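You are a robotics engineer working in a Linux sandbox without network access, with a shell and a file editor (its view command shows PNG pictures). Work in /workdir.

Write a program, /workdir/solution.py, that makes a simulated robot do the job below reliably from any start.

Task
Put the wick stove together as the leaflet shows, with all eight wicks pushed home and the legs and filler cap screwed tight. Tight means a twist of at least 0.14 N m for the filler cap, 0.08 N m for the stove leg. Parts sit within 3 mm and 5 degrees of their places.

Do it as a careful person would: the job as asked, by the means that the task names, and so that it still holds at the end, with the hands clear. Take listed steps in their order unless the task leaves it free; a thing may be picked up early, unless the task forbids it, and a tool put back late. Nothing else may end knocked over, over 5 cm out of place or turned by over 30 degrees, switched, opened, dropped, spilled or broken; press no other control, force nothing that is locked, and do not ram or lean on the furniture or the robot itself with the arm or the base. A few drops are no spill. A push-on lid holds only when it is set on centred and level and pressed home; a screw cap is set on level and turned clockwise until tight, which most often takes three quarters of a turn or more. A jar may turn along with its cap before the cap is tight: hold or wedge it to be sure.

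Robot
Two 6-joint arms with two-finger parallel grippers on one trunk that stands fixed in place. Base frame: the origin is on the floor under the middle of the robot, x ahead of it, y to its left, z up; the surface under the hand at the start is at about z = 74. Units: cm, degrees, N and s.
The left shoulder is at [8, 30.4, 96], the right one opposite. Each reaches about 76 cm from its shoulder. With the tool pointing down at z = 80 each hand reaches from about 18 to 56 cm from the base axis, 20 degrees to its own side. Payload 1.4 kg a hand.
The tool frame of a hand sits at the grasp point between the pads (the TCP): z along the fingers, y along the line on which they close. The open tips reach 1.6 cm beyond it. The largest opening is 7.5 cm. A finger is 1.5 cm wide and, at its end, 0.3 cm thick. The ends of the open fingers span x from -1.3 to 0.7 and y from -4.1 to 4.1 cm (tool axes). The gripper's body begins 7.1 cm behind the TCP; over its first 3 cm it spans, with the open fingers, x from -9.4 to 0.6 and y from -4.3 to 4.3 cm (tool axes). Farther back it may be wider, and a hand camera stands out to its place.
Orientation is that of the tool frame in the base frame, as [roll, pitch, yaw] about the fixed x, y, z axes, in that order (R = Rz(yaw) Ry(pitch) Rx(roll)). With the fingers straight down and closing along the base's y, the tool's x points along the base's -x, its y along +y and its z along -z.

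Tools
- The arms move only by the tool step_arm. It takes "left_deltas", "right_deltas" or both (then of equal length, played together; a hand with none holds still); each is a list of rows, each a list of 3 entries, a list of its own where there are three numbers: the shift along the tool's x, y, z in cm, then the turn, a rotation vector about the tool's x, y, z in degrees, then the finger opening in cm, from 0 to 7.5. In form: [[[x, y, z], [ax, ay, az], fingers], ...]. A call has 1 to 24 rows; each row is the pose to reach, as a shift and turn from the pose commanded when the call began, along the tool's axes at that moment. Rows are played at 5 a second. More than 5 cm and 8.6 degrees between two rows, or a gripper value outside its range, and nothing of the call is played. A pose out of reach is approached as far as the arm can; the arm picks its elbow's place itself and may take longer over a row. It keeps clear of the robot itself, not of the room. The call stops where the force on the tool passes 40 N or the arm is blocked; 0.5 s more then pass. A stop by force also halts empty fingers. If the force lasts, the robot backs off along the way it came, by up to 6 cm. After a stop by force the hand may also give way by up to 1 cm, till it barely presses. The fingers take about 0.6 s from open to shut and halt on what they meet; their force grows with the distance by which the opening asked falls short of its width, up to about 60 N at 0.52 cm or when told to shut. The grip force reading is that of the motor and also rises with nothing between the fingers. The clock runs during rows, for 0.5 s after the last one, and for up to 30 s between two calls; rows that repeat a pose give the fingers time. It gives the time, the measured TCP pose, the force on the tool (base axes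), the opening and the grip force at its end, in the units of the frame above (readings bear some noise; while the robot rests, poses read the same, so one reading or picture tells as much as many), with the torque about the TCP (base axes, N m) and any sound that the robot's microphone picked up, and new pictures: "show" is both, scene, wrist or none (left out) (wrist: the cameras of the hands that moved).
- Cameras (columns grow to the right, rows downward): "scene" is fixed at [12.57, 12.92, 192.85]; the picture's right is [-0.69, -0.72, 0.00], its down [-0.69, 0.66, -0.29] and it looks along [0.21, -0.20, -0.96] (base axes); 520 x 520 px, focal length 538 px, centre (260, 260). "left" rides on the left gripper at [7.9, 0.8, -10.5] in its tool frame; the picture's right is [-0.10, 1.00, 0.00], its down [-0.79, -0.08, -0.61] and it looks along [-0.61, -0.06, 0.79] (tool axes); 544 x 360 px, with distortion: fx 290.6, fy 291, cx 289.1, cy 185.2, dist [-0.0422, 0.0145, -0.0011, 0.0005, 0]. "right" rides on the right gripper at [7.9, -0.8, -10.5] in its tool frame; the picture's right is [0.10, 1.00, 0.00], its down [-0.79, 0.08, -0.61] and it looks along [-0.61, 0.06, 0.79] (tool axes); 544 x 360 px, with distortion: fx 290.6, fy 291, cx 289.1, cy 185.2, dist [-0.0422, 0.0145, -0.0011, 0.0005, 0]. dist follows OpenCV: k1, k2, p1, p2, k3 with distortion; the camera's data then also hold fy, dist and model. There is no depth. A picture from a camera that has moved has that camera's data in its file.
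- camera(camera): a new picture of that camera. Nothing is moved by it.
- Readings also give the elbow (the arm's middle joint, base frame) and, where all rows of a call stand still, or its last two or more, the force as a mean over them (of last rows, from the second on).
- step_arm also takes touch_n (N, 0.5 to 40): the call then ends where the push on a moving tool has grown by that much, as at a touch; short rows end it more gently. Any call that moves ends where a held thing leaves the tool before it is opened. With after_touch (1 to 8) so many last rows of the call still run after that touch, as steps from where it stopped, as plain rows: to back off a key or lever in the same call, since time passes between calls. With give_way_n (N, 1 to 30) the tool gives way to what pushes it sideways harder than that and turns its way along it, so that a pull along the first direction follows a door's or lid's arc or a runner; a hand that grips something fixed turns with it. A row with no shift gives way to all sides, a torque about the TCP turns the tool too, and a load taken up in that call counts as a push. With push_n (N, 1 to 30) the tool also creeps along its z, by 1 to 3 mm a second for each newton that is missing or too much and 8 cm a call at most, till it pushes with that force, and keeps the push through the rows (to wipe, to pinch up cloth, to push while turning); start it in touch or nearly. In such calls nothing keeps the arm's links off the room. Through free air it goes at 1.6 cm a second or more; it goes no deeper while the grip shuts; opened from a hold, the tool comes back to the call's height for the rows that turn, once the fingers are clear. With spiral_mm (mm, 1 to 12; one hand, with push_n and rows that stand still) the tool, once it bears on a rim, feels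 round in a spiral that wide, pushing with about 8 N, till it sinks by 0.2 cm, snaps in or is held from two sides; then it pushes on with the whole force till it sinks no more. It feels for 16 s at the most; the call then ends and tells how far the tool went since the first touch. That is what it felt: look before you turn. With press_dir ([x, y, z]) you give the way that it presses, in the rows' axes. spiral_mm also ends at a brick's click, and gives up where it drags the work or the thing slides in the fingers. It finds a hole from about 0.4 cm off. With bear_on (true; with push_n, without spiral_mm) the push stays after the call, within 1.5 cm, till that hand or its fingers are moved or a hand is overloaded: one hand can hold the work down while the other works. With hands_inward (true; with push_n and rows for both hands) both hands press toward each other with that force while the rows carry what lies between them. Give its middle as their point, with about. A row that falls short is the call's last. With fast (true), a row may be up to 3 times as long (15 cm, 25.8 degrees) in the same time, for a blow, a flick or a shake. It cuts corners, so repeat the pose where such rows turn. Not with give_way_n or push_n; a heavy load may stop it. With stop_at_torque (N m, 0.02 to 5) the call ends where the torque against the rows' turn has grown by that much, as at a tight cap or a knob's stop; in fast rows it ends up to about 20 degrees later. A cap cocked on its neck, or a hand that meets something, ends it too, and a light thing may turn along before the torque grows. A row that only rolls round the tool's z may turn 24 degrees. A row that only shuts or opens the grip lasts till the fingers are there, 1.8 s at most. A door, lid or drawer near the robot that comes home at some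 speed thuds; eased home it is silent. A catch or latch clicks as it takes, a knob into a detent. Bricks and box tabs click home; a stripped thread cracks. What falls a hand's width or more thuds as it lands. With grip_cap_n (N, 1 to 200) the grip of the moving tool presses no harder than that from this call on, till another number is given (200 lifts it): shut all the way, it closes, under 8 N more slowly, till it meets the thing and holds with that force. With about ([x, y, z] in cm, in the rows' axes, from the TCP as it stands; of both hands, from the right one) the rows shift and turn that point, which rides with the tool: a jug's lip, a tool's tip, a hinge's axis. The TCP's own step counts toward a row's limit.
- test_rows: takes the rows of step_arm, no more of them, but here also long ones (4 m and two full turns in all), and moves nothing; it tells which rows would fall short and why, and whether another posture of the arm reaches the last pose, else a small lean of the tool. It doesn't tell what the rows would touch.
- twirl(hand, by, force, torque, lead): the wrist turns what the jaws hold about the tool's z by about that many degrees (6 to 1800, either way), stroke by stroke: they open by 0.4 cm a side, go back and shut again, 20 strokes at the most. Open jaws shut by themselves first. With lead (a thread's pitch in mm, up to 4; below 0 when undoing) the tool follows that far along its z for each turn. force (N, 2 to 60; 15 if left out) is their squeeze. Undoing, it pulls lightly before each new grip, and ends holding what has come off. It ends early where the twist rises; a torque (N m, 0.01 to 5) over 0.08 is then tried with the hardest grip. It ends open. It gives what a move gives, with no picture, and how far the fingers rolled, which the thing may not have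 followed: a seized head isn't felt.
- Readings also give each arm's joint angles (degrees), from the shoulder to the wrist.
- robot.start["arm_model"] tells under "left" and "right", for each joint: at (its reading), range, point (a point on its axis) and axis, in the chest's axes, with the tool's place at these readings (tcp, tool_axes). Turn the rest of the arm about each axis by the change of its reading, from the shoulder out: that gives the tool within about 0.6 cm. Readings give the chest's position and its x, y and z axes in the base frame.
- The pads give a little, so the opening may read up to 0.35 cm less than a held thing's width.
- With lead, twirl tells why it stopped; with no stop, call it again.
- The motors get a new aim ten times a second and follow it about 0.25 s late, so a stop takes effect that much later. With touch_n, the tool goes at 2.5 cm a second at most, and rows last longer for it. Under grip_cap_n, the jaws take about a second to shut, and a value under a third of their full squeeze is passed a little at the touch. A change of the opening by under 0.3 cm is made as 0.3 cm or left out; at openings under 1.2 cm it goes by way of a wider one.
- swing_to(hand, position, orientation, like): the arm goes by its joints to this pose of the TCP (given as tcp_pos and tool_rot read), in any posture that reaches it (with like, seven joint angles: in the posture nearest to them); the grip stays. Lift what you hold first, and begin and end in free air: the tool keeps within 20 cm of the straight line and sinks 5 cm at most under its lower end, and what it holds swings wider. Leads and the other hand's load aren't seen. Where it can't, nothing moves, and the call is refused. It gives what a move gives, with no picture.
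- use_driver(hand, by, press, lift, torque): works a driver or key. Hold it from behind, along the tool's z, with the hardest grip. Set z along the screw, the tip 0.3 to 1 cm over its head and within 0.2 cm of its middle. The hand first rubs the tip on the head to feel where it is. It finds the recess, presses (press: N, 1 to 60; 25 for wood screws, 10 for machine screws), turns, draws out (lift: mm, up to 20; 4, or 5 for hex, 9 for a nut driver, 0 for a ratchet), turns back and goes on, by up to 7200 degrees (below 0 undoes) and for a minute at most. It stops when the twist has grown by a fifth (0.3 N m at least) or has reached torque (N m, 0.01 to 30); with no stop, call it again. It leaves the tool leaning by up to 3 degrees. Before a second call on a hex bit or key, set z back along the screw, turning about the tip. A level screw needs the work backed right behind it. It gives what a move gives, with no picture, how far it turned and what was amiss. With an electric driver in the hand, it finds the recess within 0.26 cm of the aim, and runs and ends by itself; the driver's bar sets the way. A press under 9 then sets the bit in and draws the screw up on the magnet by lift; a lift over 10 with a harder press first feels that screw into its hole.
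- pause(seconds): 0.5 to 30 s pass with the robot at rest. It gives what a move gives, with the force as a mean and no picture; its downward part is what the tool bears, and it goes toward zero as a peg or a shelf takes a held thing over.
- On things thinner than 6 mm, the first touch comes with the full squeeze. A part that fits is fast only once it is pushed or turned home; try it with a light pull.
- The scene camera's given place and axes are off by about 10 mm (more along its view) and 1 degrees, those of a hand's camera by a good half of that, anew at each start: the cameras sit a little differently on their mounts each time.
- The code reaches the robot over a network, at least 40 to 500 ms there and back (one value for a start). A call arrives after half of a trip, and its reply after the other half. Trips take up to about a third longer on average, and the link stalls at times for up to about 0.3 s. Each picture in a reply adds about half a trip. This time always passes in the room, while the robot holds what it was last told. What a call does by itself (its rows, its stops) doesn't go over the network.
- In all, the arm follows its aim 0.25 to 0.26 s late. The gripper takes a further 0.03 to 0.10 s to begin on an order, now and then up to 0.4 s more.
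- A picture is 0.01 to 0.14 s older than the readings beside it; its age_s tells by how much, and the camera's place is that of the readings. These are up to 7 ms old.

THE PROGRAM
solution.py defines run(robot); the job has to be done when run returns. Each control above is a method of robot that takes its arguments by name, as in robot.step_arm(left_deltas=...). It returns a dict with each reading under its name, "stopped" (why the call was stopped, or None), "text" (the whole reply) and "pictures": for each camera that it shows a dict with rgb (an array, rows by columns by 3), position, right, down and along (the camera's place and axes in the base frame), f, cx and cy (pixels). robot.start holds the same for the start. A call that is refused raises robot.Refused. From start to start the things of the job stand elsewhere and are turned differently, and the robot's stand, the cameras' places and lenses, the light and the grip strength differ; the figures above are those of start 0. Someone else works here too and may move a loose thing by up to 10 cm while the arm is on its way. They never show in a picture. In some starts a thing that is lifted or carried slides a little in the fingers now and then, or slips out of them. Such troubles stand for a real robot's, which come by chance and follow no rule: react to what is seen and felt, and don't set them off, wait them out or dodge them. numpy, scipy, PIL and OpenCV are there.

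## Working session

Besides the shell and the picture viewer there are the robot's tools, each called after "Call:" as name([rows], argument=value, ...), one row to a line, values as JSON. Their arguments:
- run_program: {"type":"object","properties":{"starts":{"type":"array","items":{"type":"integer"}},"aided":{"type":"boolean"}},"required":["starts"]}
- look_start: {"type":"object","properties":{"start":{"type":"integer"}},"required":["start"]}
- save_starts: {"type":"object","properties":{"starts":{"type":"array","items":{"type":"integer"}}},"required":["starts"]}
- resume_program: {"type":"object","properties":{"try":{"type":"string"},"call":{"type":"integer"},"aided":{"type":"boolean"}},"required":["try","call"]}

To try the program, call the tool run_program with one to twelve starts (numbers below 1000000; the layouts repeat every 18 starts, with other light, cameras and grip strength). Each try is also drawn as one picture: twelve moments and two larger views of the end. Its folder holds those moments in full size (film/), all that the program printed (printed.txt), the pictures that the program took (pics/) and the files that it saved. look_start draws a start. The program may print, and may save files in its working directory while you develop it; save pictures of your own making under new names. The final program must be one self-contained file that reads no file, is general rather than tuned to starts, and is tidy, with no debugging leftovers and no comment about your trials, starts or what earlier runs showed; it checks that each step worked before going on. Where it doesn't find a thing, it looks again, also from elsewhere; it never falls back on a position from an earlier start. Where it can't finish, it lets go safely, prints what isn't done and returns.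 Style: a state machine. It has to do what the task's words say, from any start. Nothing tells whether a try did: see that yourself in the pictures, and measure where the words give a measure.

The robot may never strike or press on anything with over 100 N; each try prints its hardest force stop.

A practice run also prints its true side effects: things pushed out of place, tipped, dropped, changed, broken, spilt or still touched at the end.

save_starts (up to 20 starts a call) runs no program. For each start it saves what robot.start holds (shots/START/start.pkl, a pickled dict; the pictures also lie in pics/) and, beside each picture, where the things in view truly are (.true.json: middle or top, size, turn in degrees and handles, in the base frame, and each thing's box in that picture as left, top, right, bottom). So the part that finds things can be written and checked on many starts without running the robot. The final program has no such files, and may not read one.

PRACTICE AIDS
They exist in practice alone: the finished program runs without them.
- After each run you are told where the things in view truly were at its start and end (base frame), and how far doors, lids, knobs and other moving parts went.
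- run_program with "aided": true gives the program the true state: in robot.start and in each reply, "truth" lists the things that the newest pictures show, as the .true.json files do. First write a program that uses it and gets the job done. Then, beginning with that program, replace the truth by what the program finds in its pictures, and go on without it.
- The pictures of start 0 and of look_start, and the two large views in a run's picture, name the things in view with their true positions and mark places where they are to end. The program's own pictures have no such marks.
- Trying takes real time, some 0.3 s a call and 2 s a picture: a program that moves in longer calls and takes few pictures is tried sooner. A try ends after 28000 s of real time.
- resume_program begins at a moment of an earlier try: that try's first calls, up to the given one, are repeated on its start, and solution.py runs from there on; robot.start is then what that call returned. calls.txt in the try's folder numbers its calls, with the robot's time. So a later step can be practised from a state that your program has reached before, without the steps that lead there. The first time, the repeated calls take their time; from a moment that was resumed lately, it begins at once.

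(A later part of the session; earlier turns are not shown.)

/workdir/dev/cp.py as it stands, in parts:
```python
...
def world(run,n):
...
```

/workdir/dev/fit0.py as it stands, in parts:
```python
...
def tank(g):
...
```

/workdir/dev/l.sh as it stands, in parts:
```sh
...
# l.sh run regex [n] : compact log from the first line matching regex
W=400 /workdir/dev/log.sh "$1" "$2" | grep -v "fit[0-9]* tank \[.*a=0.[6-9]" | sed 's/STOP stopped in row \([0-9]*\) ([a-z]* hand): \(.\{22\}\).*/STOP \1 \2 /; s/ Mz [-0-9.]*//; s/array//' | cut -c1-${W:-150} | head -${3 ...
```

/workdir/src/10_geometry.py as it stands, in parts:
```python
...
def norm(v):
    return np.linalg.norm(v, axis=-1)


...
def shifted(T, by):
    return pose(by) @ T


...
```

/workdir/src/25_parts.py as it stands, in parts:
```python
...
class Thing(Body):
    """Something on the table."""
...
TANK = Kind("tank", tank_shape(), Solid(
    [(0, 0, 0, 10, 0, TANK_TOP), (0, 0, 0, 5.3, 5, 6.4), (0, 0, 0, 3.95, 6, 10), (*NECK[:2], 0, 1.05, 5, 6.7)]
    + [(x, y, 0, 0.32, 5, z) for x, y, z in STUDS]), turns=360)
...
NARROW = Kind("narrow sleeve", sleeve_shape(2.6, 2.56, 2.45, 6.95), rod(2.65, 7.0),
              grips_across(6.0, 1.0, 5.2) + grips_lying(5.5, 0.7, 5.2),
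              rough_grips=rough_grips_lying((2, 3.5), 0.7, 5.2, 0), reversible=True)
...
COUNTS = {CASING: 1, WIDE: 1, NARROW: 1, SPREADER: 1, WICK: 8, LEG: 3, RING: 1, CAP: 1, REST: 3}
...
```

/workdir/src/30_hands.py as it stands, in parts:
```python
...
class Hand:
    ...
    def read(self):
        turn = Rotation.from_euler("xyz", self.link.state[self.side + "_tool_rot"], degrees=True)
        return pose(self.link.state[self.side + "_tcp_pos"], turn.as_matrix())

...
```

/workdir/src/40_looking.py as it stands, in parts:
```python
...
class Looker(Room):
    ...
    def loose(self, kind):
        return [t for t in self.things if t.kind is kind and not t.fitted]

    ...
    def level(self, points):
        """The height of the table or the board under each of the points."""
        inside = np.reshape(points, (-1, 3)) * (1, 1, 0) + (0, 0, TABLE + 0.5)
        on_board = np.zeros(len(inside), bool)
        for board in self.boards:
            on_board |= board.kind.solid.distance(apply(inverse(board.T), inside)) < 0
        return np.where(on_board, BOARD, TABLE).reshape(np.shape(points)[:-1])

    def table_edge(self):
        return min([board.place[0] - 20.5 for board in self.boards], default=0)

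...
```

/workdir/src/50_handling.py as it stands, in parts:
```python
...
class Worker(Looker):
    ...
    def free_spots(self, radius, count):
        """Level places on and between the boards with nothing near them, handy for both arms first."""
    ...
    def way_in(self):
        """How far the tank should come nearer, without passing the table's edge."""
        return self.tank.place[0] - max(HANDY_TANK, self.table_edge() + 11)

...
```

Call:
run_program(starts=[83,38,39,43,44,49,53,48], aided=true)

```text
start 83: the program ran to its end; ended at 1779 s after 1050 calls; force stops 0; side effects: none; picture: runs/033_start83/film.png
truly, at the start (base frame, cm): stove tank middle [53.5, 8.0, 79.0], turned -90.0 degrees; cotton wick middle [40.5, -8.7, 80.2], turned -90.0 degrees; cotton wick middle [40.5, -12.2, 80.2], turned -90.0 degrees; cotton wick middle [40.5, -15.7, 80.2], turned -90.0 degrees; cotton wick middle [40.5, -19.2, 80.2], turned -90.0 degrees; cotton wick middle [40.5, -22.7, 80.2], turned -90.0 degrees; cotton wick middle [40.5, -26.2, 80.2], turned -90.0 degrees; cotton wick middle [40.5, -29.7, 80.2], turned -90.0 degrees; cotton wick middle [40.5, -33.2, 80.2], turned -90.0 degrees; narrow pierced sleeve middle [53.6, -7.0, 78.5], turned -73.0 degrees; flame spreader middle [49.5, -19.0, 76.3], turned -90.0 degrees; wide pierced sleeve middle [73.8, -20.5, 79.5], turned 54.0 degrees; burner casing middle [61.5, -38.1, 80.9], turned -175.0 degrees; top ring middle [59.5, 35.5, 77.0], turned -90.0 degrees; pan rest middle [52.0, -38.9, 75.5], turned -73.0 degrees; pan rest middle [60.6, -25.1, 76.5], turned 69.0 degrees
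truly, at the end (base frame, cm): stove tank middle [48.7, 8.1, 79.0], turned -84.0 degrees; narrow pierced sleeve middle [48.8, 8.2, 84.9], turned -40.0 degrees; flame spreader middle [48.8, 8.1, 89.0], turned -72.0 degrees; wide pierced sleeve middle [48.8, 8.2, 85.3], turned 93.0 degrees; burner casing middle [48.8, 8.1, 85.7], turned -119.0 degrees; top ring middle [48.8, 8.1, 93.1], turned -85.0 degrees; pan rest middle [40.4, 7.4, 94.1], turned 4.0 degrees; pan rest middle [53.6, 1.3, 94.1], turned 125.0 degrees; pan rest middle [52.3, 15.8, 94.1], turned -115.0 degrees; filler cap middle [40.9, 7.3, 80.4], turned -49.0 degrees; stove leg middle [45.2, 0.3, 86.5], turned 22.0 degrees; stove leg middle [57.3, 9.0, 86.5], turned 8.0 degrees; stove leg middle [43.7, 15.1, 86.5], turned 68.0 degrees; napkin middle [50.6, -52.9, 75.5], its own corners [[53.2, -50.4, 74.0], [57.6, -56.4, 75.9], [51.8, -66.0, 74.1], [39.5, -43.9, 74.1]], 38% lying open
pick_up: the filler cap is not where it was
The stove is put together.

start 38: the program ran to its end; ended at 2056 s after 987 calls; force stops 0; side effects: none; picture: runs/033_start38/film.png
truly, at the start (base frame, cm): stove tank middle [39.8, 8.9, 79.0], turned -99.0 degrees; cotton wick middle [30.1, -10.7, 80.2], turned -89.0 degrees; cotton wick middle [30.2, -14.2, 80.2], turned -89.0 degrees; cotton wick middle [30.2, -17.7, 80.2], turned -89.0 degrees; cotton wick middle [30.3, -21.1, 80.2], turned -89.0 degrees; cotton wick middle [30.4, -24.6, 80.2], turned -89.0 degrees; cotton wick middle [30.4, -28.1, 80.2], turned -89.0 degrees; cotton wick middle [30.5, -31.6, 80.2], turned -89.0 degrees; cotton wick middle [30.6, -35.1, 80.2], turned -89.0 degrees; narrow pierced sleeve middle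 [35.6, -12.2, 78.5], turned -62.0 degrees; flame spreader middle [39.3, -20.7, 76.3], turned -89.0 degrees; wide pierced sleeve middle [50.4, -15.0, 79.9], turned 100.0 degrees; burner casing middle [53.5, -29.4, 81.2], turned -89.0 degrees; top ring middle [49.5, 35.5, 77.0], turned -90.0 degrees; pan rest middle [26.5, -11.7, 75.5], turned -65.0 degrees; pan rest middle [62.9, -21.4, 74.4], turned -80.0 degrees
truly, at the end (base frame, cm): stove tank middle [39.7, 9.0, 79.0], turned -100.0 degrees; narrow pierced sleeve middle [39.8, 8.9, 84.9], turned -56.0 degrees; flame spreader middle [39.9, 8.9, 89.0], turned -53.0 degrees; wide pierced sleeve middle [39.8, 8.9, 85.3], turned 108.0 degrees; burner casing middle [39.8, 9.0, 85.7], turned -30.0 degrees; top ring middle [39.8, 9.0, 93.1], turned -100.0 degrees; pan rest middle [42.7, 1.2, 94.1], turned 109.0 degrees; pan rest middle [31.6, 10.5, 94.1], turned -9.0 degrees; pan rest middle [45.2, 15.5, 94.1], turned 50.0 degrees; filler cap middle [32.0, 10.4, 80.4], turned 112.0 degrees; stove leg middle [34.2, 2.4, 86.5], turned 19.0 degrees; stove leg middle [36.8, 17.1, 86.5], turned 4.0 degrees; stove leg middle [48.2, 7.5, 86.5], turned 6.0 degrees; napkin middle [40.7, -52.9, 75.5], its own corners [[43.2, -50.4, 74.0], [47.6, -56.4, 75.9], [41.9, -66.0, 74.1], [29.5, -43.9, 74.1]], 38% lying open; ring board middle [44.5, 35.5, 75.2], turned -90.0 degrees; red tray middle [42.5, -77.0, 76.0], turned -90.0 degrees
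pick_up: the pan rest slipped out of the fingers
pick_up: the pan rest is not where it was
fetch: no hand can bring the pan rest to its place
fetch: no hand can bring the pan rest to its place
fetch: no hand can bring the pan rest to its place
The stove is put together.

start 39: the program ran to its end; ended at 1882 s after 1010 calls; force stops 0; side effects: none; picture: runs/033_start39/film.png
truly, at the start (base frame, cm): stove tank middle [48.8, 4.1, 79.0], turned -89.0 degrees; cotton wick middle [35.5, -13.8, 80.2], turned -90.0 degrees; cotton wick middle [35.5, -17.3, 80.2], turned -90.0 degrees; cotton wick middle [35.5, -20.8, 80.2], turned -90.0 degrees; cotton wick middle [35.5, -24.3, 80.2], turned -90.0 degrees; cotton wick middle [35.5, -27.8, 80.2], turned -90.0 degrees; cotton wick middle [35.5, -31.3, 80.2], turned -90.0 degrees; cotton wick middle [35.5, -34.8, 80.2], turned -90.0 degrees; cotton wick middle [35.5, -38.3, 80.2], turned -90.0 degrees; narrow pierced sleeve middle [44.1, -11.7, 78.5], turned -105.0 degrees; flame spreader middle [44.5, -24.0, 76.3], turned -90.0 degrees; wide pierced sleeve middle [58.0, -17.5, 79.9], turned -90.0 degrees; burner casing middle [56.7, -39.1, 81.2], turned -40.0 degrees; top ring middle [52.6, 29.7, 77.0], turned -92.0 degrees; pan rest middle [34.9, -42.7, 75.5], turned 148.0 degrees; pan rest middle [35.9, -6.9, 74.4], turned -129.0 degrees
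truly, at the end (base frame, cm): stove tank middle [48.8, 4.1, 79.0], turned -89.0 degrees; cotton wick middle [50.0, 7.2, 81.2], turned -59.0 degrees; narrow pierced sleeve middle [48.8, 4.1, 84.9], turned -104.0 degrees; flame spreader middle [48.8, 4.0, 89.0], turned -50.0 degrees; wide pierced sleeve middle [48.8, 4.2, 85.3], turned -62.0 degrees; burner casing middle [48.8, 4.2, 85.7], turned -5.0 degrees; top ring middle [48.7, 4.2, 93.1], turned -89.0 degrees; pan rest middle [52.7, 11.5, 94.1], turned -119.0 degrees; pan rest middle [53.0, -3.0, 94.1], turned -59.0 degrees; pan rest middle [40.3, 4.0, 94.1], turned 3.0 degrees; filler cap middle [40.9, 4.0, 80.4], turned -74.0 degrees; stove leg middle [44.3, 11.5, 86.5], turned 32.0 degrees; stove leg middle [57.4, 4.3, 86.5], turned 7.0 degrees; stove leg middle [44.6, -3.4, 86.5], turned 45.0 degrees; napkin middle [45.6, -57.9, 75.5], its own corners [[48.2, -55.4, 74.0], [52.6, -61.4, 75.9], [46.8, -71.0, 74.1], [34.5, -48.9, 74.1]], 38% lying open; wick board middle [49.5, -26.0, 76.2], turned -90.0 degrees
pick_up: the right arm was held up
pick_up: the pan rest cannot be gripped that way
pick_up: the fingers missed the pan rest
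The stove is put together.

start 43: the program ran to its end; ended at 1589 s after 940 calls; force stops 0; side effects: none; picture: runs/033_start43/film.png
truly, at the start (base frame, cm): stove tank middle [49.2, 9.1, 79.0], turned -83.0 degrees; cotton wick middle [35.5, -8.7, 80.2], turned -90.0 degrees; cotton wick middle [35.5, -12.2, 80.2], turned -90.0 degrees; cotton wick middle [35.5, -15.7, 80.2], turned -90.0 degrees; cotton wick middle [35.5, -19.2, 80.2], turned -90.0 degrees; cotton wick middle [35.5, -22.7, 80.2], turned -90.0 degrees; cotton wick middle [35.5, -26.2, 80.2], turned -90.0 degrees; cotton wick middle [35.5, -29.7, 80.2], turned -90.0 degrees; cotton wick middle [35.5, -33.2, 80.2], turned -90.0 degrees; narrow pierced sleeve middle [47.2, -7.4, 78.5], turned 8.0 degrees; flame spreader middle [44.5, -19.0, 76.3], turned -90.0 degrees; wide pierced sleeve middle [58.7, -18.8, 79.9], turned -167.0 degrees; burner casing middle [59.1, -32.7, 81.2], turned 177.0 degrees; top ring middle [53.6, 35.8, 77.0], turned -88.0 degrees; pan rest middle [45.8, -37.9, 75.5], turned -81.0 degrees; pan rest middle [37.3, -39.1, 75.5], turned -173.0 degrees
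truly, at the end (base frame, cm): stove tank middle [48.9, 9.4, 79.0], turned -85.0 degrees; cotton wick middle [46.0, 7.9, 81.2], turned -55.0 degrees; cotton wick middle [47.9, 6.2, 81.2], turned -57.0 degrees; narrow pierced sleeve middle [49.0, 9.4, 84.9], turned 13.0 degrees; flame spreader middle [49.0, 9.5, 89.0], turned -71.0 degrees; wide pierced sleeve middle [49.0, 9.5, 85.3], turned -126.0 degrees; burner casing middle [49.0, 9.4, 85.7], turned -133.0 degrees; top ring middle [49.0, 9.3, 93.1], turned -85.0 degrees; pan rest middle [53.8, 2.5, 94.1], turned 125.0 degrees; pan rest middle [52.5, 16.9, 94.1], turned -116.0 degrees; pan rest middle [40.6, 8.5, 94.1], turned -175.0 degrees; filler cap middle [41.1, 8.7, 80.4], turned 167.0 degrees; stove leg middle [44.0, 16.4, 86.5], turned 51.0 degrees; stove leg middle [57.5, 10.2, 86.5], turned 20.0 degrees; stove leg middle [45.3, 1.6, 86.5], turned 51.0 degrees; napkin middle [45.7, -52.9, 75.5], its own corners [[48.2, -50.4, 74.0], [52.6, -56.4, 75.9], [46.9, -66.0, 74.1], [34.5, -43.9, 74.1]], 38% lying open
carry: the casing slipped out of the fingers
The stove is put together.

start 44: the program ran to its end; ended at 1680 s after 909 calls; force stops 0; side effects: none; picture: runs/033_start44/film.png
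truly, at the start (base frame, cm): stove tank middle [41.9, 20.8, 79.0], turned -91.0 degrees; cotton wick middle [25.5, 1.3, 80.2], turned -90.0 degrees; cotton wick middle [25.5, -2.2, 80.2], turned -90.0 degrees; cotton wick middle [25.5, -5.7, 80.2], turned -90.0 degrees; cotton wick middle [25.5, -9.2, 80.2], turned -90.0 degrees; cotton wick middle [25.5, -12.7, 80.2], turned -90.0 degrees; cotton wick middle [25.5, -16.2, 80.2], turned -90.0 degrees; cotton wick middle [25.5, -19.7, 80.2], turned -90.0 degrees; cotton wick middle [25.5, -23.2, 80.2], turned -90.0 degrees; narrow pierced sleeve middle [23.5, 12.7, 77.5], turned 177.0 degrees; flame spreader middle [34.5, -9.0, 76.3], turned -90.0 degrees; wide pierced sleeve middle [50.6, -9.7, 79.9], turned 14.0 degrees; burner casing middle [48.4, -23.5, 81.2], turned -164.0 degrees; top ring middle [44.5, 45.5, 77.0], turned -90.0 degrees; pan rest middle [28.5, -20.5, 76.5], turned -87.0 degrees; pan rest middle [32.8, -30.7, 75.5], turned -7.0 degrees
truly, at the end (base frame, cm): stove tank middle [41.8, 20.9, 79.0], turned -91.0 degrees; cotton wick middle [38.7, 19.7, 81.2], turned -61.0 degrees; cotton wick middle [40.5, 17.9, 81.2], turned -32.0 degrees; narrow pierced sleeve middle [41.8, 20.9, 84.9], turned -170.0 degrees; flame spreader middle [41.8, 21.0, 89.0], turned -62.0 degrees; wide pierced sleeve middle [41.9, 20.9, 85.3], turned 46.0 degrees; burner casing middle [41.9, 21.0, 85.7], turned -129.0 degrees; top ring middle [41.8, 20.9, 93.1], turned 148.0 degrees; pan rest middle [45.7, 13.6, 94.1], turned -62.0 degrees; pan rest middle [46.3, 28.1, 94.1], turned 57.0 degrees; pan rest middle [33.4, 21.3, 94.1], turned -3.0 degrees; filler cap middle [33.9, 21.1, 80.4], turned -2.0 degrees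; stove leg middle [37.7, 28.5, 86.5], turned 57.0 degrees; stove leg middle [50.4, 20.7, 86.5], turned -2.0 degrees; stove leg middle [37.3, 13.6, 86.5], turned 28.0 degrees; napkin middle [35.7, -42.9, 75.5], its own corners [[38.2, -40.4, 74.0], [42.6, -46.4, 75.9], [36.9, -56.0, 74.1], [24.5, -33.9, 74.1]], 38% lying open
The stove is put together.

start 49: the program ran to its end; ended at 2147 s after 1045 calls; force stops 3, the hardest at 46 N; side effects: none; picture: runs/033_start49/film.png
truly, at the start (base frame, cm): stove tank middle [45.0, 13.0, 79.0], turned -89.0 degrees; cotton wick middle [30.5, -3.7, 80.2], turned -90.0 degrees; cotton wick middle [30.5, -7.2, 80.2], turned -90.0 degrees; cotton wick middle [30.5, -10.7, 80.2], turned -90.0 degrees; cotton wick middle [30.5, -14.2, 80.2], turned -90.0 degrees; cotton wick middle [30.5, -17.7, 80.2], turned -90.0 degrees; cotton wick middle [30.5, -21.2, 80.2], turned -90.0 degrees; cotton wick middle [30.5, -24.7, 80.2], turned -90.0 degrees; cotton wick middle [30.5, -28.2, 80.2], turned -90.0 degrees; narrow pierced sleeve middle [38.0, -2.4, 78.5], turned 61.0 degrees; flame spreader middle [39.5, -14.0, 76.3], turned -90.0 degrees; wide pierced sleeve middle [48.8, -11.9, 79.9], turned 0.0 degrees; burner casing middle [45.6, -28.6, 81.2], turned -145.0 degrees; top ring middle [49.4, 39.6, 77.0], turned -90.0 degrees; pan rest middle [26.6, -21.4, 75.5], turned 89.0 degrees; pan rest middle [26.0, -12.1, 74.4], turned -63.0 degrees
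truly, at the end (base frame, cm): stove tank middle [44.6, 13.4, 79.0], turned -91.0 degrees; narrow pierced sleeve middle [44.6, 13.4, 84.9], turned 60.0 degrees; flame spreader middle [44.7, 13.4, 89.0], turned -61.0 degrees; wide pierced sleeve middle [44.7, 13.3, 85.3], turned 28.0 degrees; burner casing middle [44.6, 13.4, 85.7], turned -93.0 degrees; top ring middle [44.6, 13.4, 93.1], turned -92.0 degrees; pan rest middle [26.0, -21.5, 74.4], turned 94.0 degrees; pan rest middle [26.0, -12.1, 74.4], turned -63.0 degrees; pan rest middle [49.0, 20.5, 94.1], turned -123.0 degrees; filler cap middle [36.7, 13.6, 80.4], turned -37.0 degrees; stove leg middle [40.5, 21.0, 86.5], turned 25.0 degrees; stove leg middle [53.2, 13.2, 86.5], turned -1.0 degrees; napkin middle [40.7, -47.9, 75.5], its own corners [[43.2, -45.4, 74.0], [47.6, -51.4, 75.9], [41.9, -61.0, 74.1], [29.5, -38.9, 74.1]], 38% lying open; ring board middle [44.4, 39.6, 75.2], turned -90.0 degrees; red tray middle [42.5, -72.0, 76.0], turned -90.0 degrees
pick_up: the right arm was held up
pick_up: the pan rest cannot be gripped that way
pick_up: the fingers missed the pan rest
pick_up: the right arm was held up
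pick_up: the pan rest cannot be gripped that way
pick_up: the pan rest is not where it was
pick_up: the right arm was held up
pick_up: the pan rest cannot be gripped that way
pick_up: the pan rest cannot be gripped that way
pick_up: the left arm was held up
pick_up: the pan rest cannot be gripped that way
pick_up: the pan rest is not where it was
Not fitted: pan rest, pan rest

start 53: the program ran to its end; ended at 2287 s after 1128 calls; force stops 0; side effects: none; picture: runs/033_start53/film.png
truly, at the start (base frame, cm): stove tank middle [50.0, 13.6, 79.0], turned -81.0 degrees; cotton wick middle [35.5, -3.7, 80.2], turned -90.0 degrees; cotton wick middle [35.5, -7.2, 80.2], turned -90.0 degrees; cotton wick middle [35.5, -10.7, 80.2], turned -90.0 degrees; cotton wick middle [35.5, -14.2, 80.2], turned -90.0 degrees; cotton wick middle [35.5, -17.7, 80.2], turned -90.0 degrees; cotton wick middle [35.5, -21.2, 80.2], turned -90.0 degrees; cotton wick middle [35.5, -24.7, 80.2], turned -90.0 degrees; cotton wick middle [35.5, -28.2, 80.2], turned -90.0 degrees; narrow pierced sleeve middle [44.5, -5.0, 78.5], turned -90.0 degrees; flame spreader middle [44.5, -14.0, 76.3], turned -90.0 degrees; wide pierced sleeve middle [58.0, -7.5, 79.9], turned -90.0 degrees; burner casing middle [63.0, -21.5, 81.2], turned 161.0 degrees; top ring middle [54.5, 41.2, 77.0], turned -91.0 degrees; pan rest middle [30.7, 6.6, 75.5], turned -143.0 degrees; pan rest middle [63.3, -33.0, 74.4], turned -163.0 degrees
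truly, at the end (base frame, cm): stove tank middle [49.9, 13.6, 79.0], turned -81.0 degrees; narrow pierced sleeve middle [50.0, 13.6, 84.9], turned -77.0 degrees; flame spreader middle [50.0, 13.6, 89.0], turned -65.0 degrees; wide pierced sleeve middle [50.0, 13.6, 85.3], turned -58.0 degrees; burner casing middle [49.9, 13.6, 85.7], turned -153.0 degrees; top ring middle [49.9, 13.7, 93.1], turned -81.0 degrees; pan rest middle [53.0, 21.5, 94.1], turned -112.0 degrees; pan rest middle [41.7, 12.4, 94.1], turned 9.0 degrees; pan rest middle [55.2, 7.1, 94.1], turned -50.0 degrees; filler cap middle [42.1, 12.4, 80.4], turned -97.0 degrees; stove leg middle [44.5, 20.3, 86.5], turned 25.0 degrees; stove leg middle [58.4, 14.9, 86.5], turned 4.0 degrees; stove leg middle [46.8, 5.6, 86.5], turned 36.0 degrees; napkin middle [45.7, -47.9, 75.5], its own corners [[48.2, -45.4, 74.0], [52.6, -51.4, 75.9], [46.9, -61.0, 74.1], [34.5, -38.9, 74.1]], 38% lying open; ring board middle [49.5, 41.3, 75.2], turned -91.0 degrees; red tray middle [47.5, -72.0, 76.0], turned -90.0 degrees
pick_up: the filler cap is not where it was
insert: the narrow sleeve does not go in
The stove is put together.

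start 48: the program ran to its end; ended at 1966 s after 711 calls; force stops 0; side effects: none; picture: runs/033_start48/film.png
truly, at the start (base frame, cm): stove tank middle [59.0, 2.0, 79.0], turned -87.0 degrees; cotton wick middle [45.5, -13.8, 80.2], turned -90.0 degrees; cotton wick middle [45.5, -17.3, 80.2], turned -90.0 degrees; cotton wick middle [45.5, -20.8, 80.2], turned -90.0 degrees; cotton wick middle [45.5, -24.3, 80.2], turned -90.0 degrees; cotton wick middle [45.5, -27.8, 80.2], turned -90.0 degrees; cotton wick middle [45.5, -31.3, 80.2], turned -90.0 degrees; cotton wick middle [45.5, -34.8, 80.2], turned -90.0 degrees; cotton wick middle [45.5, -38.3, 80.2], turned -90.0 degrees; narrow pierced sleeve middle [43.3, 2.5, 77.5], turned 104.0 degrees; flame spreader middle [54.5, -24.0, 76.3], turned -90.0 degrees; wide pierced sleeve middle [68.0, -17.5, 79.9], turned -90.0 degrees; burner casing middle [69.5, -30.4, 81.2], turned -84.0 degrees; top ring middle [62.2, 30.0, 77.0], turned -89.0 degrees; pan rest middle [73.0, -40.2, 76.5], turned 110.0 degrees; pan rest middle [46.9, -46.2, 75.5], turned -165.0 degrees
truly, at the end (base frame, cm): stove tank middle [57.5, 2.1, 79.0], turned -87.0 degrees; narrow pierced sleeve middle [57.5, 2.0, 84.9], turned 93.0 degrees; flame spreader middle [57.6, 2.0, 89.0], turned -58.0 degrees; wide pierced sleeve middle [57.5, 2.2, 85.3], turned -65.0 degrees; burner casing middle [57.5, 2.2, 85.7], turned -58.0 degrees; top ring middle [62.2, 30.0, 77.0], turned -89.0 degrees; pan rest middle [73.0, -40.2, 76.5], turned 110.0 degrees; pan rest middle [46.9, -46.2, 75.5], turned -165.0 degrees; pan rest middle [53.5, -43.6, 75.5], turned -127.0 degrees; filler cap middle [49.6, 1.7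, 80.4], turned 35.0 degrees; stove leg middle [44.6, 39.8, 81.9], turned 91.0 degrees; stove leg middle [44.6, 34.0, 81.9], turned 91.0 degrees; stove leg middle [44.7, 28.2, 81.9], turned 92.0 degrees; napkin middle [55.6, -57.9, 75.5], its own corners [[58.2, -55.4, 74.0], [62.6, -61.4, 75.9], [56.8, -71.0, 74.1], [44.5, -48.9, 74.1]], 38% lying open
fetch: no hand can bring the leg to its place
fetch: no hand can bring the leg to its place
fetch: no hand can bring the leg to its place
fetch: no hand can bring the leg to its place
fetch: no hand can bring the leg to its place
fetch: no hand can bring the leg to its place
fetch: no hand can bring the leg to its place
fetch: no hand can bring the leg to its place
fetch: no hand can bring the leg to its place
fetch: no hand can bring the leg to its place
fetch: no hand can bring the leg to its place
Not fitted: leg, leg, leg, top ring, pan rest, pan rest, pan rest
```

```bash
cd /workdir; ONLY=1 dev/sum.sh 033 | cut -c1-520
```

```text
=== 38
#801 106s pan(44,-38) r10 via  [ 36.96 -13.99 75. ] pan(37,-14) l20e pp I[0.03 -0.06 0.87] T-13.61,-29.96,-18.77,0
#875 191s pan(26,-12) r10 via  [ 36.96 -14. 75. ] !pan rest slipped out of fingers@1552 pan(26,-12) r10L via  [ 35.89 -12.93 75.43] pan(36,-13) r-40eL p I[0.08 -0.04 0.52] T0.1,0.12,-0.17,0
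#985 333s pan(59,-18) r0eLs10 via  [ 35.89 -12.76 75.43] V V !pan rest is not where it was@1745 !no hand can bring pan rest to its place@1807 !no hand can bring pan rest to its place@1854 !no hand can bring pan rest to its place@1906 pan(61,-22) r25L via  [ 35.89 -12.76 75.43] pan(36,-13) r-40eL p I[0.09 -0.02 1.04] T0.17,0.07,-0.17,0
end t 2056 real 3281 s
=== 39
#858 89s pan(34,-44) r10 via  [ 42.06 -17.99 75. ] pan(42,-18) l40e p I[0.09 -0.06 1.4 ] T-0.18,0.05,-0.17,0
#934 171s pan(37,-8) r-40eL !right arm was held up@1539 pan(65,-30) r50 via  [ 42.06 -17.93 75. ] V !pan rest cannot be gripped that way@1566 pan(36,-8) l45eL via  [36.06 22.57 75. ] pan(36,23) r40e p I[0.09 -0.07 0.74] T-0.13,0.11,-0.17,0
#1008 175s pan(64,-31) r60 !fingers missed pan rest@1721 pan(67,-29) r40Ls-10 via  [ 40.99 -16.92 75.43] pan(41,-17) r-30eL p I[0.07 -0.02 0.62] T12.49,-7.17,-0.17,0
end t 1882 real 2946 s
=== 43
#550 132s casing(58,-34) r50 !casing slipped out of fingers@785 casing(55,-15) r50 pp I[0.07 0.21 0.17] T0.,0.,-0.1,0
#848 73s pan(37,-40) r10 via  [ 42.05 -12.37 75. ] pan(42,-12) l30e p I[0.06 -0.05 1.5 ] T0.04,-0.03,-0.17,0
#893 78s pan(45,-39) r10 via  [ 42.05 -12.79 75. ] pan(42,-13) r40e p I[0.08 -0.11 0.08] T-0.02,0.09,-0.17,0
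#938 88s pan(37,-6) l15eL via  [39.07 27.72 75.43] pan(39,28) l45eL p I[0.18 -0.07 0.66] T12.65,7.16,-0.17,0
end t 1589 real 2599 s
=== 44
#132 155s filler(20,35) l-20 via  [31.74 8.28 74. ] filler(32,8) l20 p 1087d
#815 99s pan(33,-31) r10 via  [41.49 -1.96 75. ] pan(41,-2) l10e p I[0.04 -0.08 0.73] T0.17,-0.01,-0.17,0
#863 82s pan(28,-21) r0e via  [41.49 -2.17 75. ] pan(41,-2) l20e p I[0.1 -0.03 0.98] T-0.18,0.05,-0.17,0
#907 103s pan(44,5) l10L via  [42.56 -3.25 75.43] pan(43,-3) l45eL p I[0.03 -0.03 0.34] T12.44,-7.23,-0.17,0
end t 1680 real 2708 s
=== 48
end t 1966 !no hand can bring leg to its place@1030 !no hand can bring leg to its place@1149 !no hand can bring leg to its place@1236 !no hand can bring leg to its place@1332 !no hand can bring leg to its place@1420 !no hand can bring leg to its place@1502 !no hand can bring leg to its place@1600 !no hand can bring leg to its place@1683 !no hand can bring leg to its place@1766 !no hand can bring leg to its place@1849 !no hand can bring leg to its place@1931 real 3060 s
=== 49
#889 133s pan(26,-21) r10 via  [36.85 -5.68 75. ] !right arm was held up@1476 pan(62,-22) r30e via  [36.85 -5.68 75. ] pan(37,-6) l20e p I[0.06 -0.04 0.96] T-22.36,-33.1,-19.86,90
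end t 2147 pan(27,-21) r0e via  [ 42.85 -13.33 75. ] V !pan rest cannot be gripped that way@1599 pan(26,-21) r-10 via  [36.85 -5.83 75. ] V !fingers missed pan rest@1643 pan(26,-11) r5Ls-10 via  [35.77 -4.76 75.43] V V !right arm was held up@1732 pan(26,-10) r40Ls-10 via  [ 51.42 -17.4 75.43] V V !pan rest cannot be gripped that way@1772 pan(26,-10) l25Ls-20 via  [35.77 -4.76 75.43] V V V !pan rest is not where it was@1828 pan(26,-11) r5Ls-20 via  [ 51.42 -17.4 75.43] !right arm was held up@1917 pan(26,-11) l10Ls-1
=== 53
#141 194s filler(41,59) l30 V !filler cap is not where it was@135 filler(50,60) l30 p 1087d T0.04,-0.,-0.02,0
#656 529s narrow(44,-5) l20 pppppppppppppp !narrow sleeve does not go in@1282 pp I[0.07 0.02 1.39] T0.1,-0.01,-0.1,0
#1126 101s pan(63,-31) r30L via  [41.64 -6.21 75.43] pan(42,-6) r-30eL p I[0.13 -0.03 0.43] T0.12,0.1,-0.17,0
end t 2287 real 3717 s
=== 83
#158 159s filler(46,21) l-10 via  [45.52 27.11 75. ] V V !filler cap is not where it was@143 filler(55,17) l40 p 1093d
end t 1779 real 2998 s
```

```bash
cd /workdir && awk '/^THING/{p=1} /checkpoint/{if(p)exit} p' runs/033_start48/log.txt | grep -vE '^   (fit|EV)' | sed -E 's/ Mz \S+//; s/stopped in row/row/; s/\(array\(//; s/ +/ /g' | cut -c1-170
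```

```text
THING tank [59.2 1.17 79. ] 0 3
THING board of the ring [57.58 29.31 75.1 ] 0 0
THING board of the wicks [ 59.57 -27.07 75.2 ] 0 0
THING leaflet [81.12 -0.55 89.3 ] 0 -4
THING rack [ 45.57 -26.73 76.75] 0 0
THING leg [45.02 38.93 82. ] 0 0
THING leg [45.05 33.13 82. ] 0 0
THING leg [45.09 27.33 82. ] 0 0
THING casing [ 69.69 -31.52 80.94] 2 0
THING wide sleeve [ 68.1 -18.46 79.92] 0 0
THING narrow sleeve [43.44 1.89 77.54] 0 0
THING flame spreader [ 54.58 -24.8 76.24] 0 0
THING top ring [62.59 29.35 76.92] 0 0
THING filler cap [49.02 46.49 74.81] 0 0
THING pan rest [ 53.36 -44.64 75.5 ] 0 52
THING pan rest [ 72.35 -41.5 76.41] 22 119
-- arrange 
#57 t133 l 21x 60.9cm 78d > 50.98,1.60,84.52 F -4,3,-0 o 3.66 
#59 t136 l 4x 3.0cm 0d > 50.96,1.63,81.44 F 0,0,1 o 3.66 
#60 t138 l 1x 0.0cm 0d > 50.96,1.63,81.45 F -0,-0,2 o 2.11 
#61 t140 l 6x 3.0cm 0d > 49.32,1.19,81.51 F 5,0,-1 o 2.15 
#62 t141 l 1x 1.3cm 3d > 49.42,1.28,81.47 F -3,4,0 o 2.15 
#63 t142 l 1x 0.0cm 0d > 49.39,1.22,81.45 F -1,2,-1 o 3.74 
#64 t144 l 4x 5.0cm 0d > 49.20,1.43,86.34 F -3,3,-2 o 3.74 
#65 t146 l 5x 11.0cm 5d > 46.23,6.99,95.42 F 4,-2,0 o 7.51 
```

```bash
cd /workdir && cat dev/cp.py; ls runs/033_start48/cp | head -3; cat src/35_room.py; grep -n "def ground" -A14 src/40_looking.py; grep -n "def table_edge" -A8 src/*.py
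```

```text
# world(run, n): the Assembly at a checkpoint, with a fake link whose readings follow the aims
exec(open('/workdir/dev/refit.py').read())
class FL:
    def __init__(s): s.state={}
def put(hand,T,opening=None):
    st=hand.link.state; st[hand.side+'_tcp_pos']=T[:3,3].tolist(); st[hand.side+'_tool_rot']=Rotation.from_matrix(T[:3,:3]).as_euler('xyz',degrees=True).tolist(); hand.aim=T
    st[hand.side+'_opening']=(hand.held_width if hand.load else hand.asked) if opening is None else opening; st[hand.side+'_force']=[0,0,0]
def world(run,n):
    link=FL(); SH=shapes()
    class U(pickle.Unpickler):
        def persistent_load(self,p):
            if p[0]=='kind': return [k for k in globals().values() if isinstance(k,Kind) and k.name==p[1]][0]
            if p[0]=='shape': return SH[p[1]]
            return link if p[0]=='link' else globals()[p[1]]
    if n<0: n=sorted(int(f[:-4]) for f in os.listdir(rundir(run)+'/cp'))[-n-1]
    w=U(open(f'{rundir(run)}/cp/{n}.pkl','rb')).load()
    for h in w.hands: put(h,h.aim)
    return w
129.pkl
165.pkl
201.pkl
# ---------------------------------------------------------------------------------------------
# Keeping clear of things
# ---------------------------------------------------------------------------------------------

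BERTH = 1.5
JOINT_WEIGHTS = np.array([1, 1, 1, 0.6, 0.4, 0.3])  # roughly how many cm a degree moves the hand


def beads(a, b, radius, count, last_radius=None):
    """A row of balls (x, y, z, radius)."""
    return np.linspace([*a, radius], [*b, radius if last_radius is None else last_radius], count)


def finger_balls():
    """Balls that fill the finger on the side of +y, with its pad at y = 0."""
    balls = []
    for z, back, thick in [(1.45, -0.75, 0.3), (1.0, -1.2, 0.38), (0.4, -1.75, 0.5), (-0.3, -2.35, 0.62),
                           (-1.1, -3.1, 0.75), (-2.1, -4.0, 1.15), (-3.3, -5.1, 1.65), (-4.9, -7.6, 2.3)]:
        r = thick / 2
        balls.append(beads((0.55 - r, r, z), (back + r, r, z), r, int(min(5, (0.55 - back) / thick))))
    return np.vstack(balls)


FINGER_BALLS = finger_balls()
PALM_BALLS = np.vstack(
    [beads((x, -3.8, -7.6), (x, 3.8, -7.6), 1.7, 5) for x in (-0.6, -3.1, -5.6, -8.0)]
    + [beads((-4.4, 0, -10), (-4.4, 0, -16.6), 3.5, 4, 4.0), beads((0, 0, -12), (7, 0, -11.6), 1.0, 5),
       beads((8.5, -0.7, -11.3), (8.5, 0.7, -11.3), 2.0, 2)])


def arm_balls(side, tool, opening):
    """Balls that fill the fingers, the hand and the forearm, in that order."""
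    finger = FINGER_BALLS + (0, opening / 2, 0, 0)
    balls = np.vstack([finger, finger * (1, -1, 1, 1), PALM_BALLS])
    balls[:, :3] = apply(tool, balls[:, :3])
    q = backward(side, tool)[0]
    _, elbow, knuckle, wrist = arm_points(side, q)
    motor = wrist + 6.5 * rot_z(MIRROR[side] * q[0]) @ rot_y(q[1] + q[2] + q[3] - 180)[:, 0]
    return np.vstack([balls, beads(wrist, motor, 4.0, 3), beads(knuckle, elbow, 4.8, 7)])


def joint_path(stops):
    """Joint angles in small steps, straight from each of the stops to the next."""
    return [q for a, b in zip(stops, stops[1:])
            for q in np.linspace(a, b, 2 + int(np.abs((b - a) * JOINT_WEIGHTS).max()))]


class Room:
    """All that stands on the table, as far as it is known, and the two hands."""

    def __init__(self, hands):
        self.hands, self.things = hands, []
        self.chance = np.random.default_rng(0)

    def other(self, hand):
        return next(h for h in self.hands if h is not hand)

    def standing(self, without=()):
        held = [h.load for h in self.hands]
        return [t for t in self.things if t not in held and t not in without]

    def distance(self, points, things, limit=5.0):
        """From each of the points to the nearest of the things or the table, up to a limit."""
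        least = np.minimum(points[:, 2] - TABLE, limit)
        for thing in things:
            near = np.flatnonzero(norm(points - thing.place) < thing.kind.solid.extent + limit)
            if len(near):
                distances = thing.kind.solid.distance(apply(inverse(thing.T), points[near]))
                least[near] = np.minimum(least[near], distances)
        return least

    def clearance(self, hand, tools, opening, without=(), load=None, other_arm=True, snug=False):
        """The least gap round an arm at the tool poses; load holds points carried by the tool.

        The hand and forearm need a wider berth than the fingers, unless the fit may be snug.
        """
        balls = np.stack([arm_balls(hand.side, T, opening) for T in tools])
        balls[:, 2 * len(FINGER_BALLS):, 3] += -0.4 if snug else 0.6
        if load is not None:
            carried = np.stack([np.c_[apply(T, load), np.zeros(len(load))] for T in tools])
            balls = np.concatenate([carried, balls], 1)
        points, radii = balls[..., :3].reshape(-1, 3), balls[..., 3].ravel()
        least = (self.distance(points, self.standing(without), 9.0) - radii).min()
        least = min(least, *(trunk_gap(T) for T in tools))
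        if other_arm:
            other = self.other(hand)
            least = min(least, arms_apart(balls, arm_balls(other.side, other.tool, other.opening)) - 2.0)
        return least

    def route(self, hand, goal, patience=0):
        """Tool poses that lead through free air to the goal, or None. With patience, narrow ways are tried too."""
        load = None if hand.load is None else apply(hand.hold, hand.load.kind.hull)
        opening, ends = max(hand.opening, hand.asked), [hand.tool, goal]
        tight = [self.clearance(hand, [T], opening, load=load) for T in ends]
        floor = min(TABLE + 12, *(T[2, 3] - 1 for T in ends))

        def free(stops, share=1.0):
            for q in joint_path(stops)[::2]:
                T = hand.pose_for(q)
                need = min([BERTH] + [c - 0.15 + 0.2 * gap(T, E)[0] for c, E in zip(tight, ends)])
                if T[2, 3] < floor or self.clearance(hand, [T], opening, load=load) < min(need, share * need):
                    return False
            return True

        for vias in self.detours(hand, *ends):
            stops, leeways = zip(*[hand.joints_for(T) for T in [ends[0], *vias, goal]])
            if min(leeways[1:-1], default=9) > 1 and free(stops):
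                break
        else:
            stops = self.explore(stops[0], stops[-1], lambda a, b: free([a, b], 0.6), patience)
        return stops and [hand.pose_for(q) for q in joint_path(stops)[:-1]] + [goal]

    @staticmethod
    def detours(hand, start, goal):
        """Ways over the top, from the plainest on: each a list of poses to pass through."""
        def lifted(T, height, inward):
            for extra in range(0, 20, 3):
                back = polar(-inward - extra, bearing(hand.side, T[:3, 3]), max(0, height - T[2, 3]))
                if backward(hand.side, shifted(T, back))[1] > 6:
                    break
            return shifted(T, back)

        yield []
        lowest, highest = sorted([start[2, 3], goal[2, 3]])
        for inward in (0, 8):
            for height in np.arange(lowest + 3, max(highest, 108) + 4, 4):
                yield [lifted(start, height, inward), lifted(goal, height, inward)]

    def explore(self, start, goal, free, patience):
        """Grows trees of free moves from two sets of joint angles till they meet. Gives the way, or None."""
        low = np.maximum(np.minimum(start, goal) - 35, JOINT_LOW + 5)
        high = np.minimum(np.maximum(start, goal) + 35, JOINT_HIGH - 5)
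        trees = [[[start]], [[goal]]]

        def nearest(tree, q):
            return min(tree, key=lambda branch: norm((branch[-1] - q) * JOINT_WEIGHTS))

        for turn in range(patience):
            aim = self.chance.uniform(low, high)
            branch = nearest(trees[turn % 2], aim)
            q = branch[-1] + (aim - branch[-1]) * self.chance.uniform(0.1, 0.6)
            if free(branch[-1], q):
                trees[turn % 2].append(branch + [q])
                first, last = (nearest(tree, q) for tree in trees)
                if free(first[-1], last[-1]):
                    stops, ahead = [start], first[1:] + last[::-1]
                    while ahead:
                        k = next(k for k in reversed(range(len(ahead))) if k == 0 or free(stops[-1], ahead[k]))
                        stops, ahead = stops + [ahead[k]], ahead[k + 1:]
                    return stops
        return None

    def travel(self, hand, goal, within=0.3, path=None):
        path = path or self.route(hand, goal, 1200)
        if path is None:
            raise Trouble(f"the {hand.side} hand has no free way")
        hand.glide(path, 3.0 if hand.load else 4.0, within)


def arms_apart(A, B):
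    A, B = A.reshape(-1, 4), B.reshape(-1, 4)
    A, B = A[A[:, 3] > 0.3], B[B[:, 3] > 0.3]
    return (cdist(A[:, :3], B[:, :3]) - A[:, 3:] - B[:, 3]).min()
61:    def ground(self, middle, before, behind, aside):
62-        """A grid of places on the table and the boards."""
63-        front = max(self.table_edge(), middle[0] - before)
64-        places = grid((front, middle[1] - aside), (middle[0] + behind, middle[1] + aside))
65-        places[..., 2] = self.level(places)
66-        return places
67-
68-    def cover(self):
69-        blocks = [t for t in self.things if t.kind in (RACK, WICK_BOARD, RING_BOARD)]
70-        return Cover([t for t in self.things if t.shape and t not in blocks], blocks + [BEAM])
71-
72-    def scenery(self, hand, without=()):
73-        """What may hide something from a hand's camera."""
74-        other = self.other(hand)
75-        things = [t for t in self.things if t.shape and t not in without]
src/40_looking.py:58:    def table_edge(self):
src/40_looking.py-59-        return min([board.place[0] - 20.5 for board in self.boards], default=0)
src/40_looking.py-60-
src/40_looking.py-61-    def ground(self, middle, before, behind, aside):
src/40_looking.py-62-        """A grid of places on the table and the boards."""
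src/40_looking.py-63-        front = max(self.table_edge(), middle[0] - before)
src/40_looking.py-64-        places = grid((front, middle[1] - aside), (middle[0] + behind, middle[1] + aside))
src/40_looking.py-65-        places[..., 2] = self.level(places)
src/40_looking.py-66-        return places
```

```bash
cd /workdir && ls runs/033_start48/cp | sort -n | head -2; cat > /tmp/t1.py <<'E'
exec(open('/workdir/dev/cp.py').read())
w=world('33_48',-1)
w.tank.T[0,3]=59.2
print(w.way_in(), w.table_edge())
self=w
track = [Thing(TANK, shifted(self.tank.T, (-d, 0, 0))) for d in np.linspace(2, self.way_in(), 3)]
for thing in [t for kind in COUNTS for t in self.loose(kind)]:
    print(thing.kind.name, thing.place, self.level(thing.place), norm((track[-1].place - thing.place)[:2]))
self.things+=track
print(self.free_spots(NARROW.radius,3), NARROW.radius)
E
python3 /tmp/t1.py | tail -14; grep -A14 -- "-- arrange" runs/030_start30/log.txt | grep -vE '^   (fit|EV)' | cut -c1-150 | head -8; grep -n "def level" -A8 src/40_looking.py
```

```text
66.pkl
129.pkl
wick [ 45.6  -21.48  75.  ] 75.0 23.03144044729182
wick [ 45.58 -24.98  75.  ] 75.0 26.51570028128274
wick [ 45.56 -28.48  75.  ] 75.0 30.003624343343674
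wick [ 45.54 -31.98  75.  ] 75.0 33.49406792353167
wick [ 45.52 -35.48  75.  ] 75.0 36.986317718797316
wick [ 45.5  -38.98  75.  ] 75.0 40.47990625885254
leg [45.02 38.93 75.  ] 75.0 37.64396142526829
leg [45.05 33.13 75.  ] 75.0 31.8633592877665
leg [45.09 27.33 75.  ] 75.0 26.09136827411519
top ring [62.58 29.36 76.12] 75.0 31.48272503270105
filler cap [49.03 46.49 74.01] 74.0 45.0879981617512
pan rest [ 53.35 -44.64  73.99] 74.0 46.35247894637255
pan rest [ 72.69 -41.03  75.01] 75.0 49.06810739746358
[] 2.65
-- arrange  
   PLAN narrow sleeve [43.48  1.82 74.05] 5s left 10 5.2 0.4 
-- pick_up  
#57 t116 l 20x 57.1cm 78d > 43.28,2.66,83.85 F -4,2,0 Mz -0.02 o 6.8  
#59 t118 l 4x 2.9cm 0d > 43.34,2.50,81.00 F -1,1,1 Mz 0.0 o 6.8  
#60 t120 l 6x 0.0cm 0d > 43.40,2.52,80.87 F -0,1,-0 Mz 0.0 o 6.8  
#61 t122 l 1x 0.0cm 0d > 43.43,2.56,80.86 F -0,0,0 Mz -0.04 o 5.15  
#62 t123 l 4x 3.0cm 0d > 43.35,2.50,83.68 F -5,4,-1 Mz -0.04 o 5.15  
29:def levelled(T):
30-    return pose((T[0, 3], T[1, 3], TABLE), rot_z(heading(T[:3, 0])))
31-
32-
33-class Looker(Room):
34-    """The room, with the means to find out what is in it."""
35-
36-    def __init__(self, link):
37-        super().__init__([Hand(link, "left"), Hand(link, "right")])
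--
50:    def level(self, points):
51-        """The height of the table or the board under each of the points."""
52-        inside = np.reshape(points, (-1, 3)) * (1, 1, 0) + (0, 0, TABLE + 0.5)
53-        on_board = np.zeros(len(inside), bool)
54-        for board in self.boards:
55-            on_board |= board.kind.solid.distance(apply(inverse(board.T), inside)) < 0
56-        return np.where(on_board, BOARD, TABLE).reshape(np.shape(points)[:-1])
57-
58-    def table_edge(self):
```

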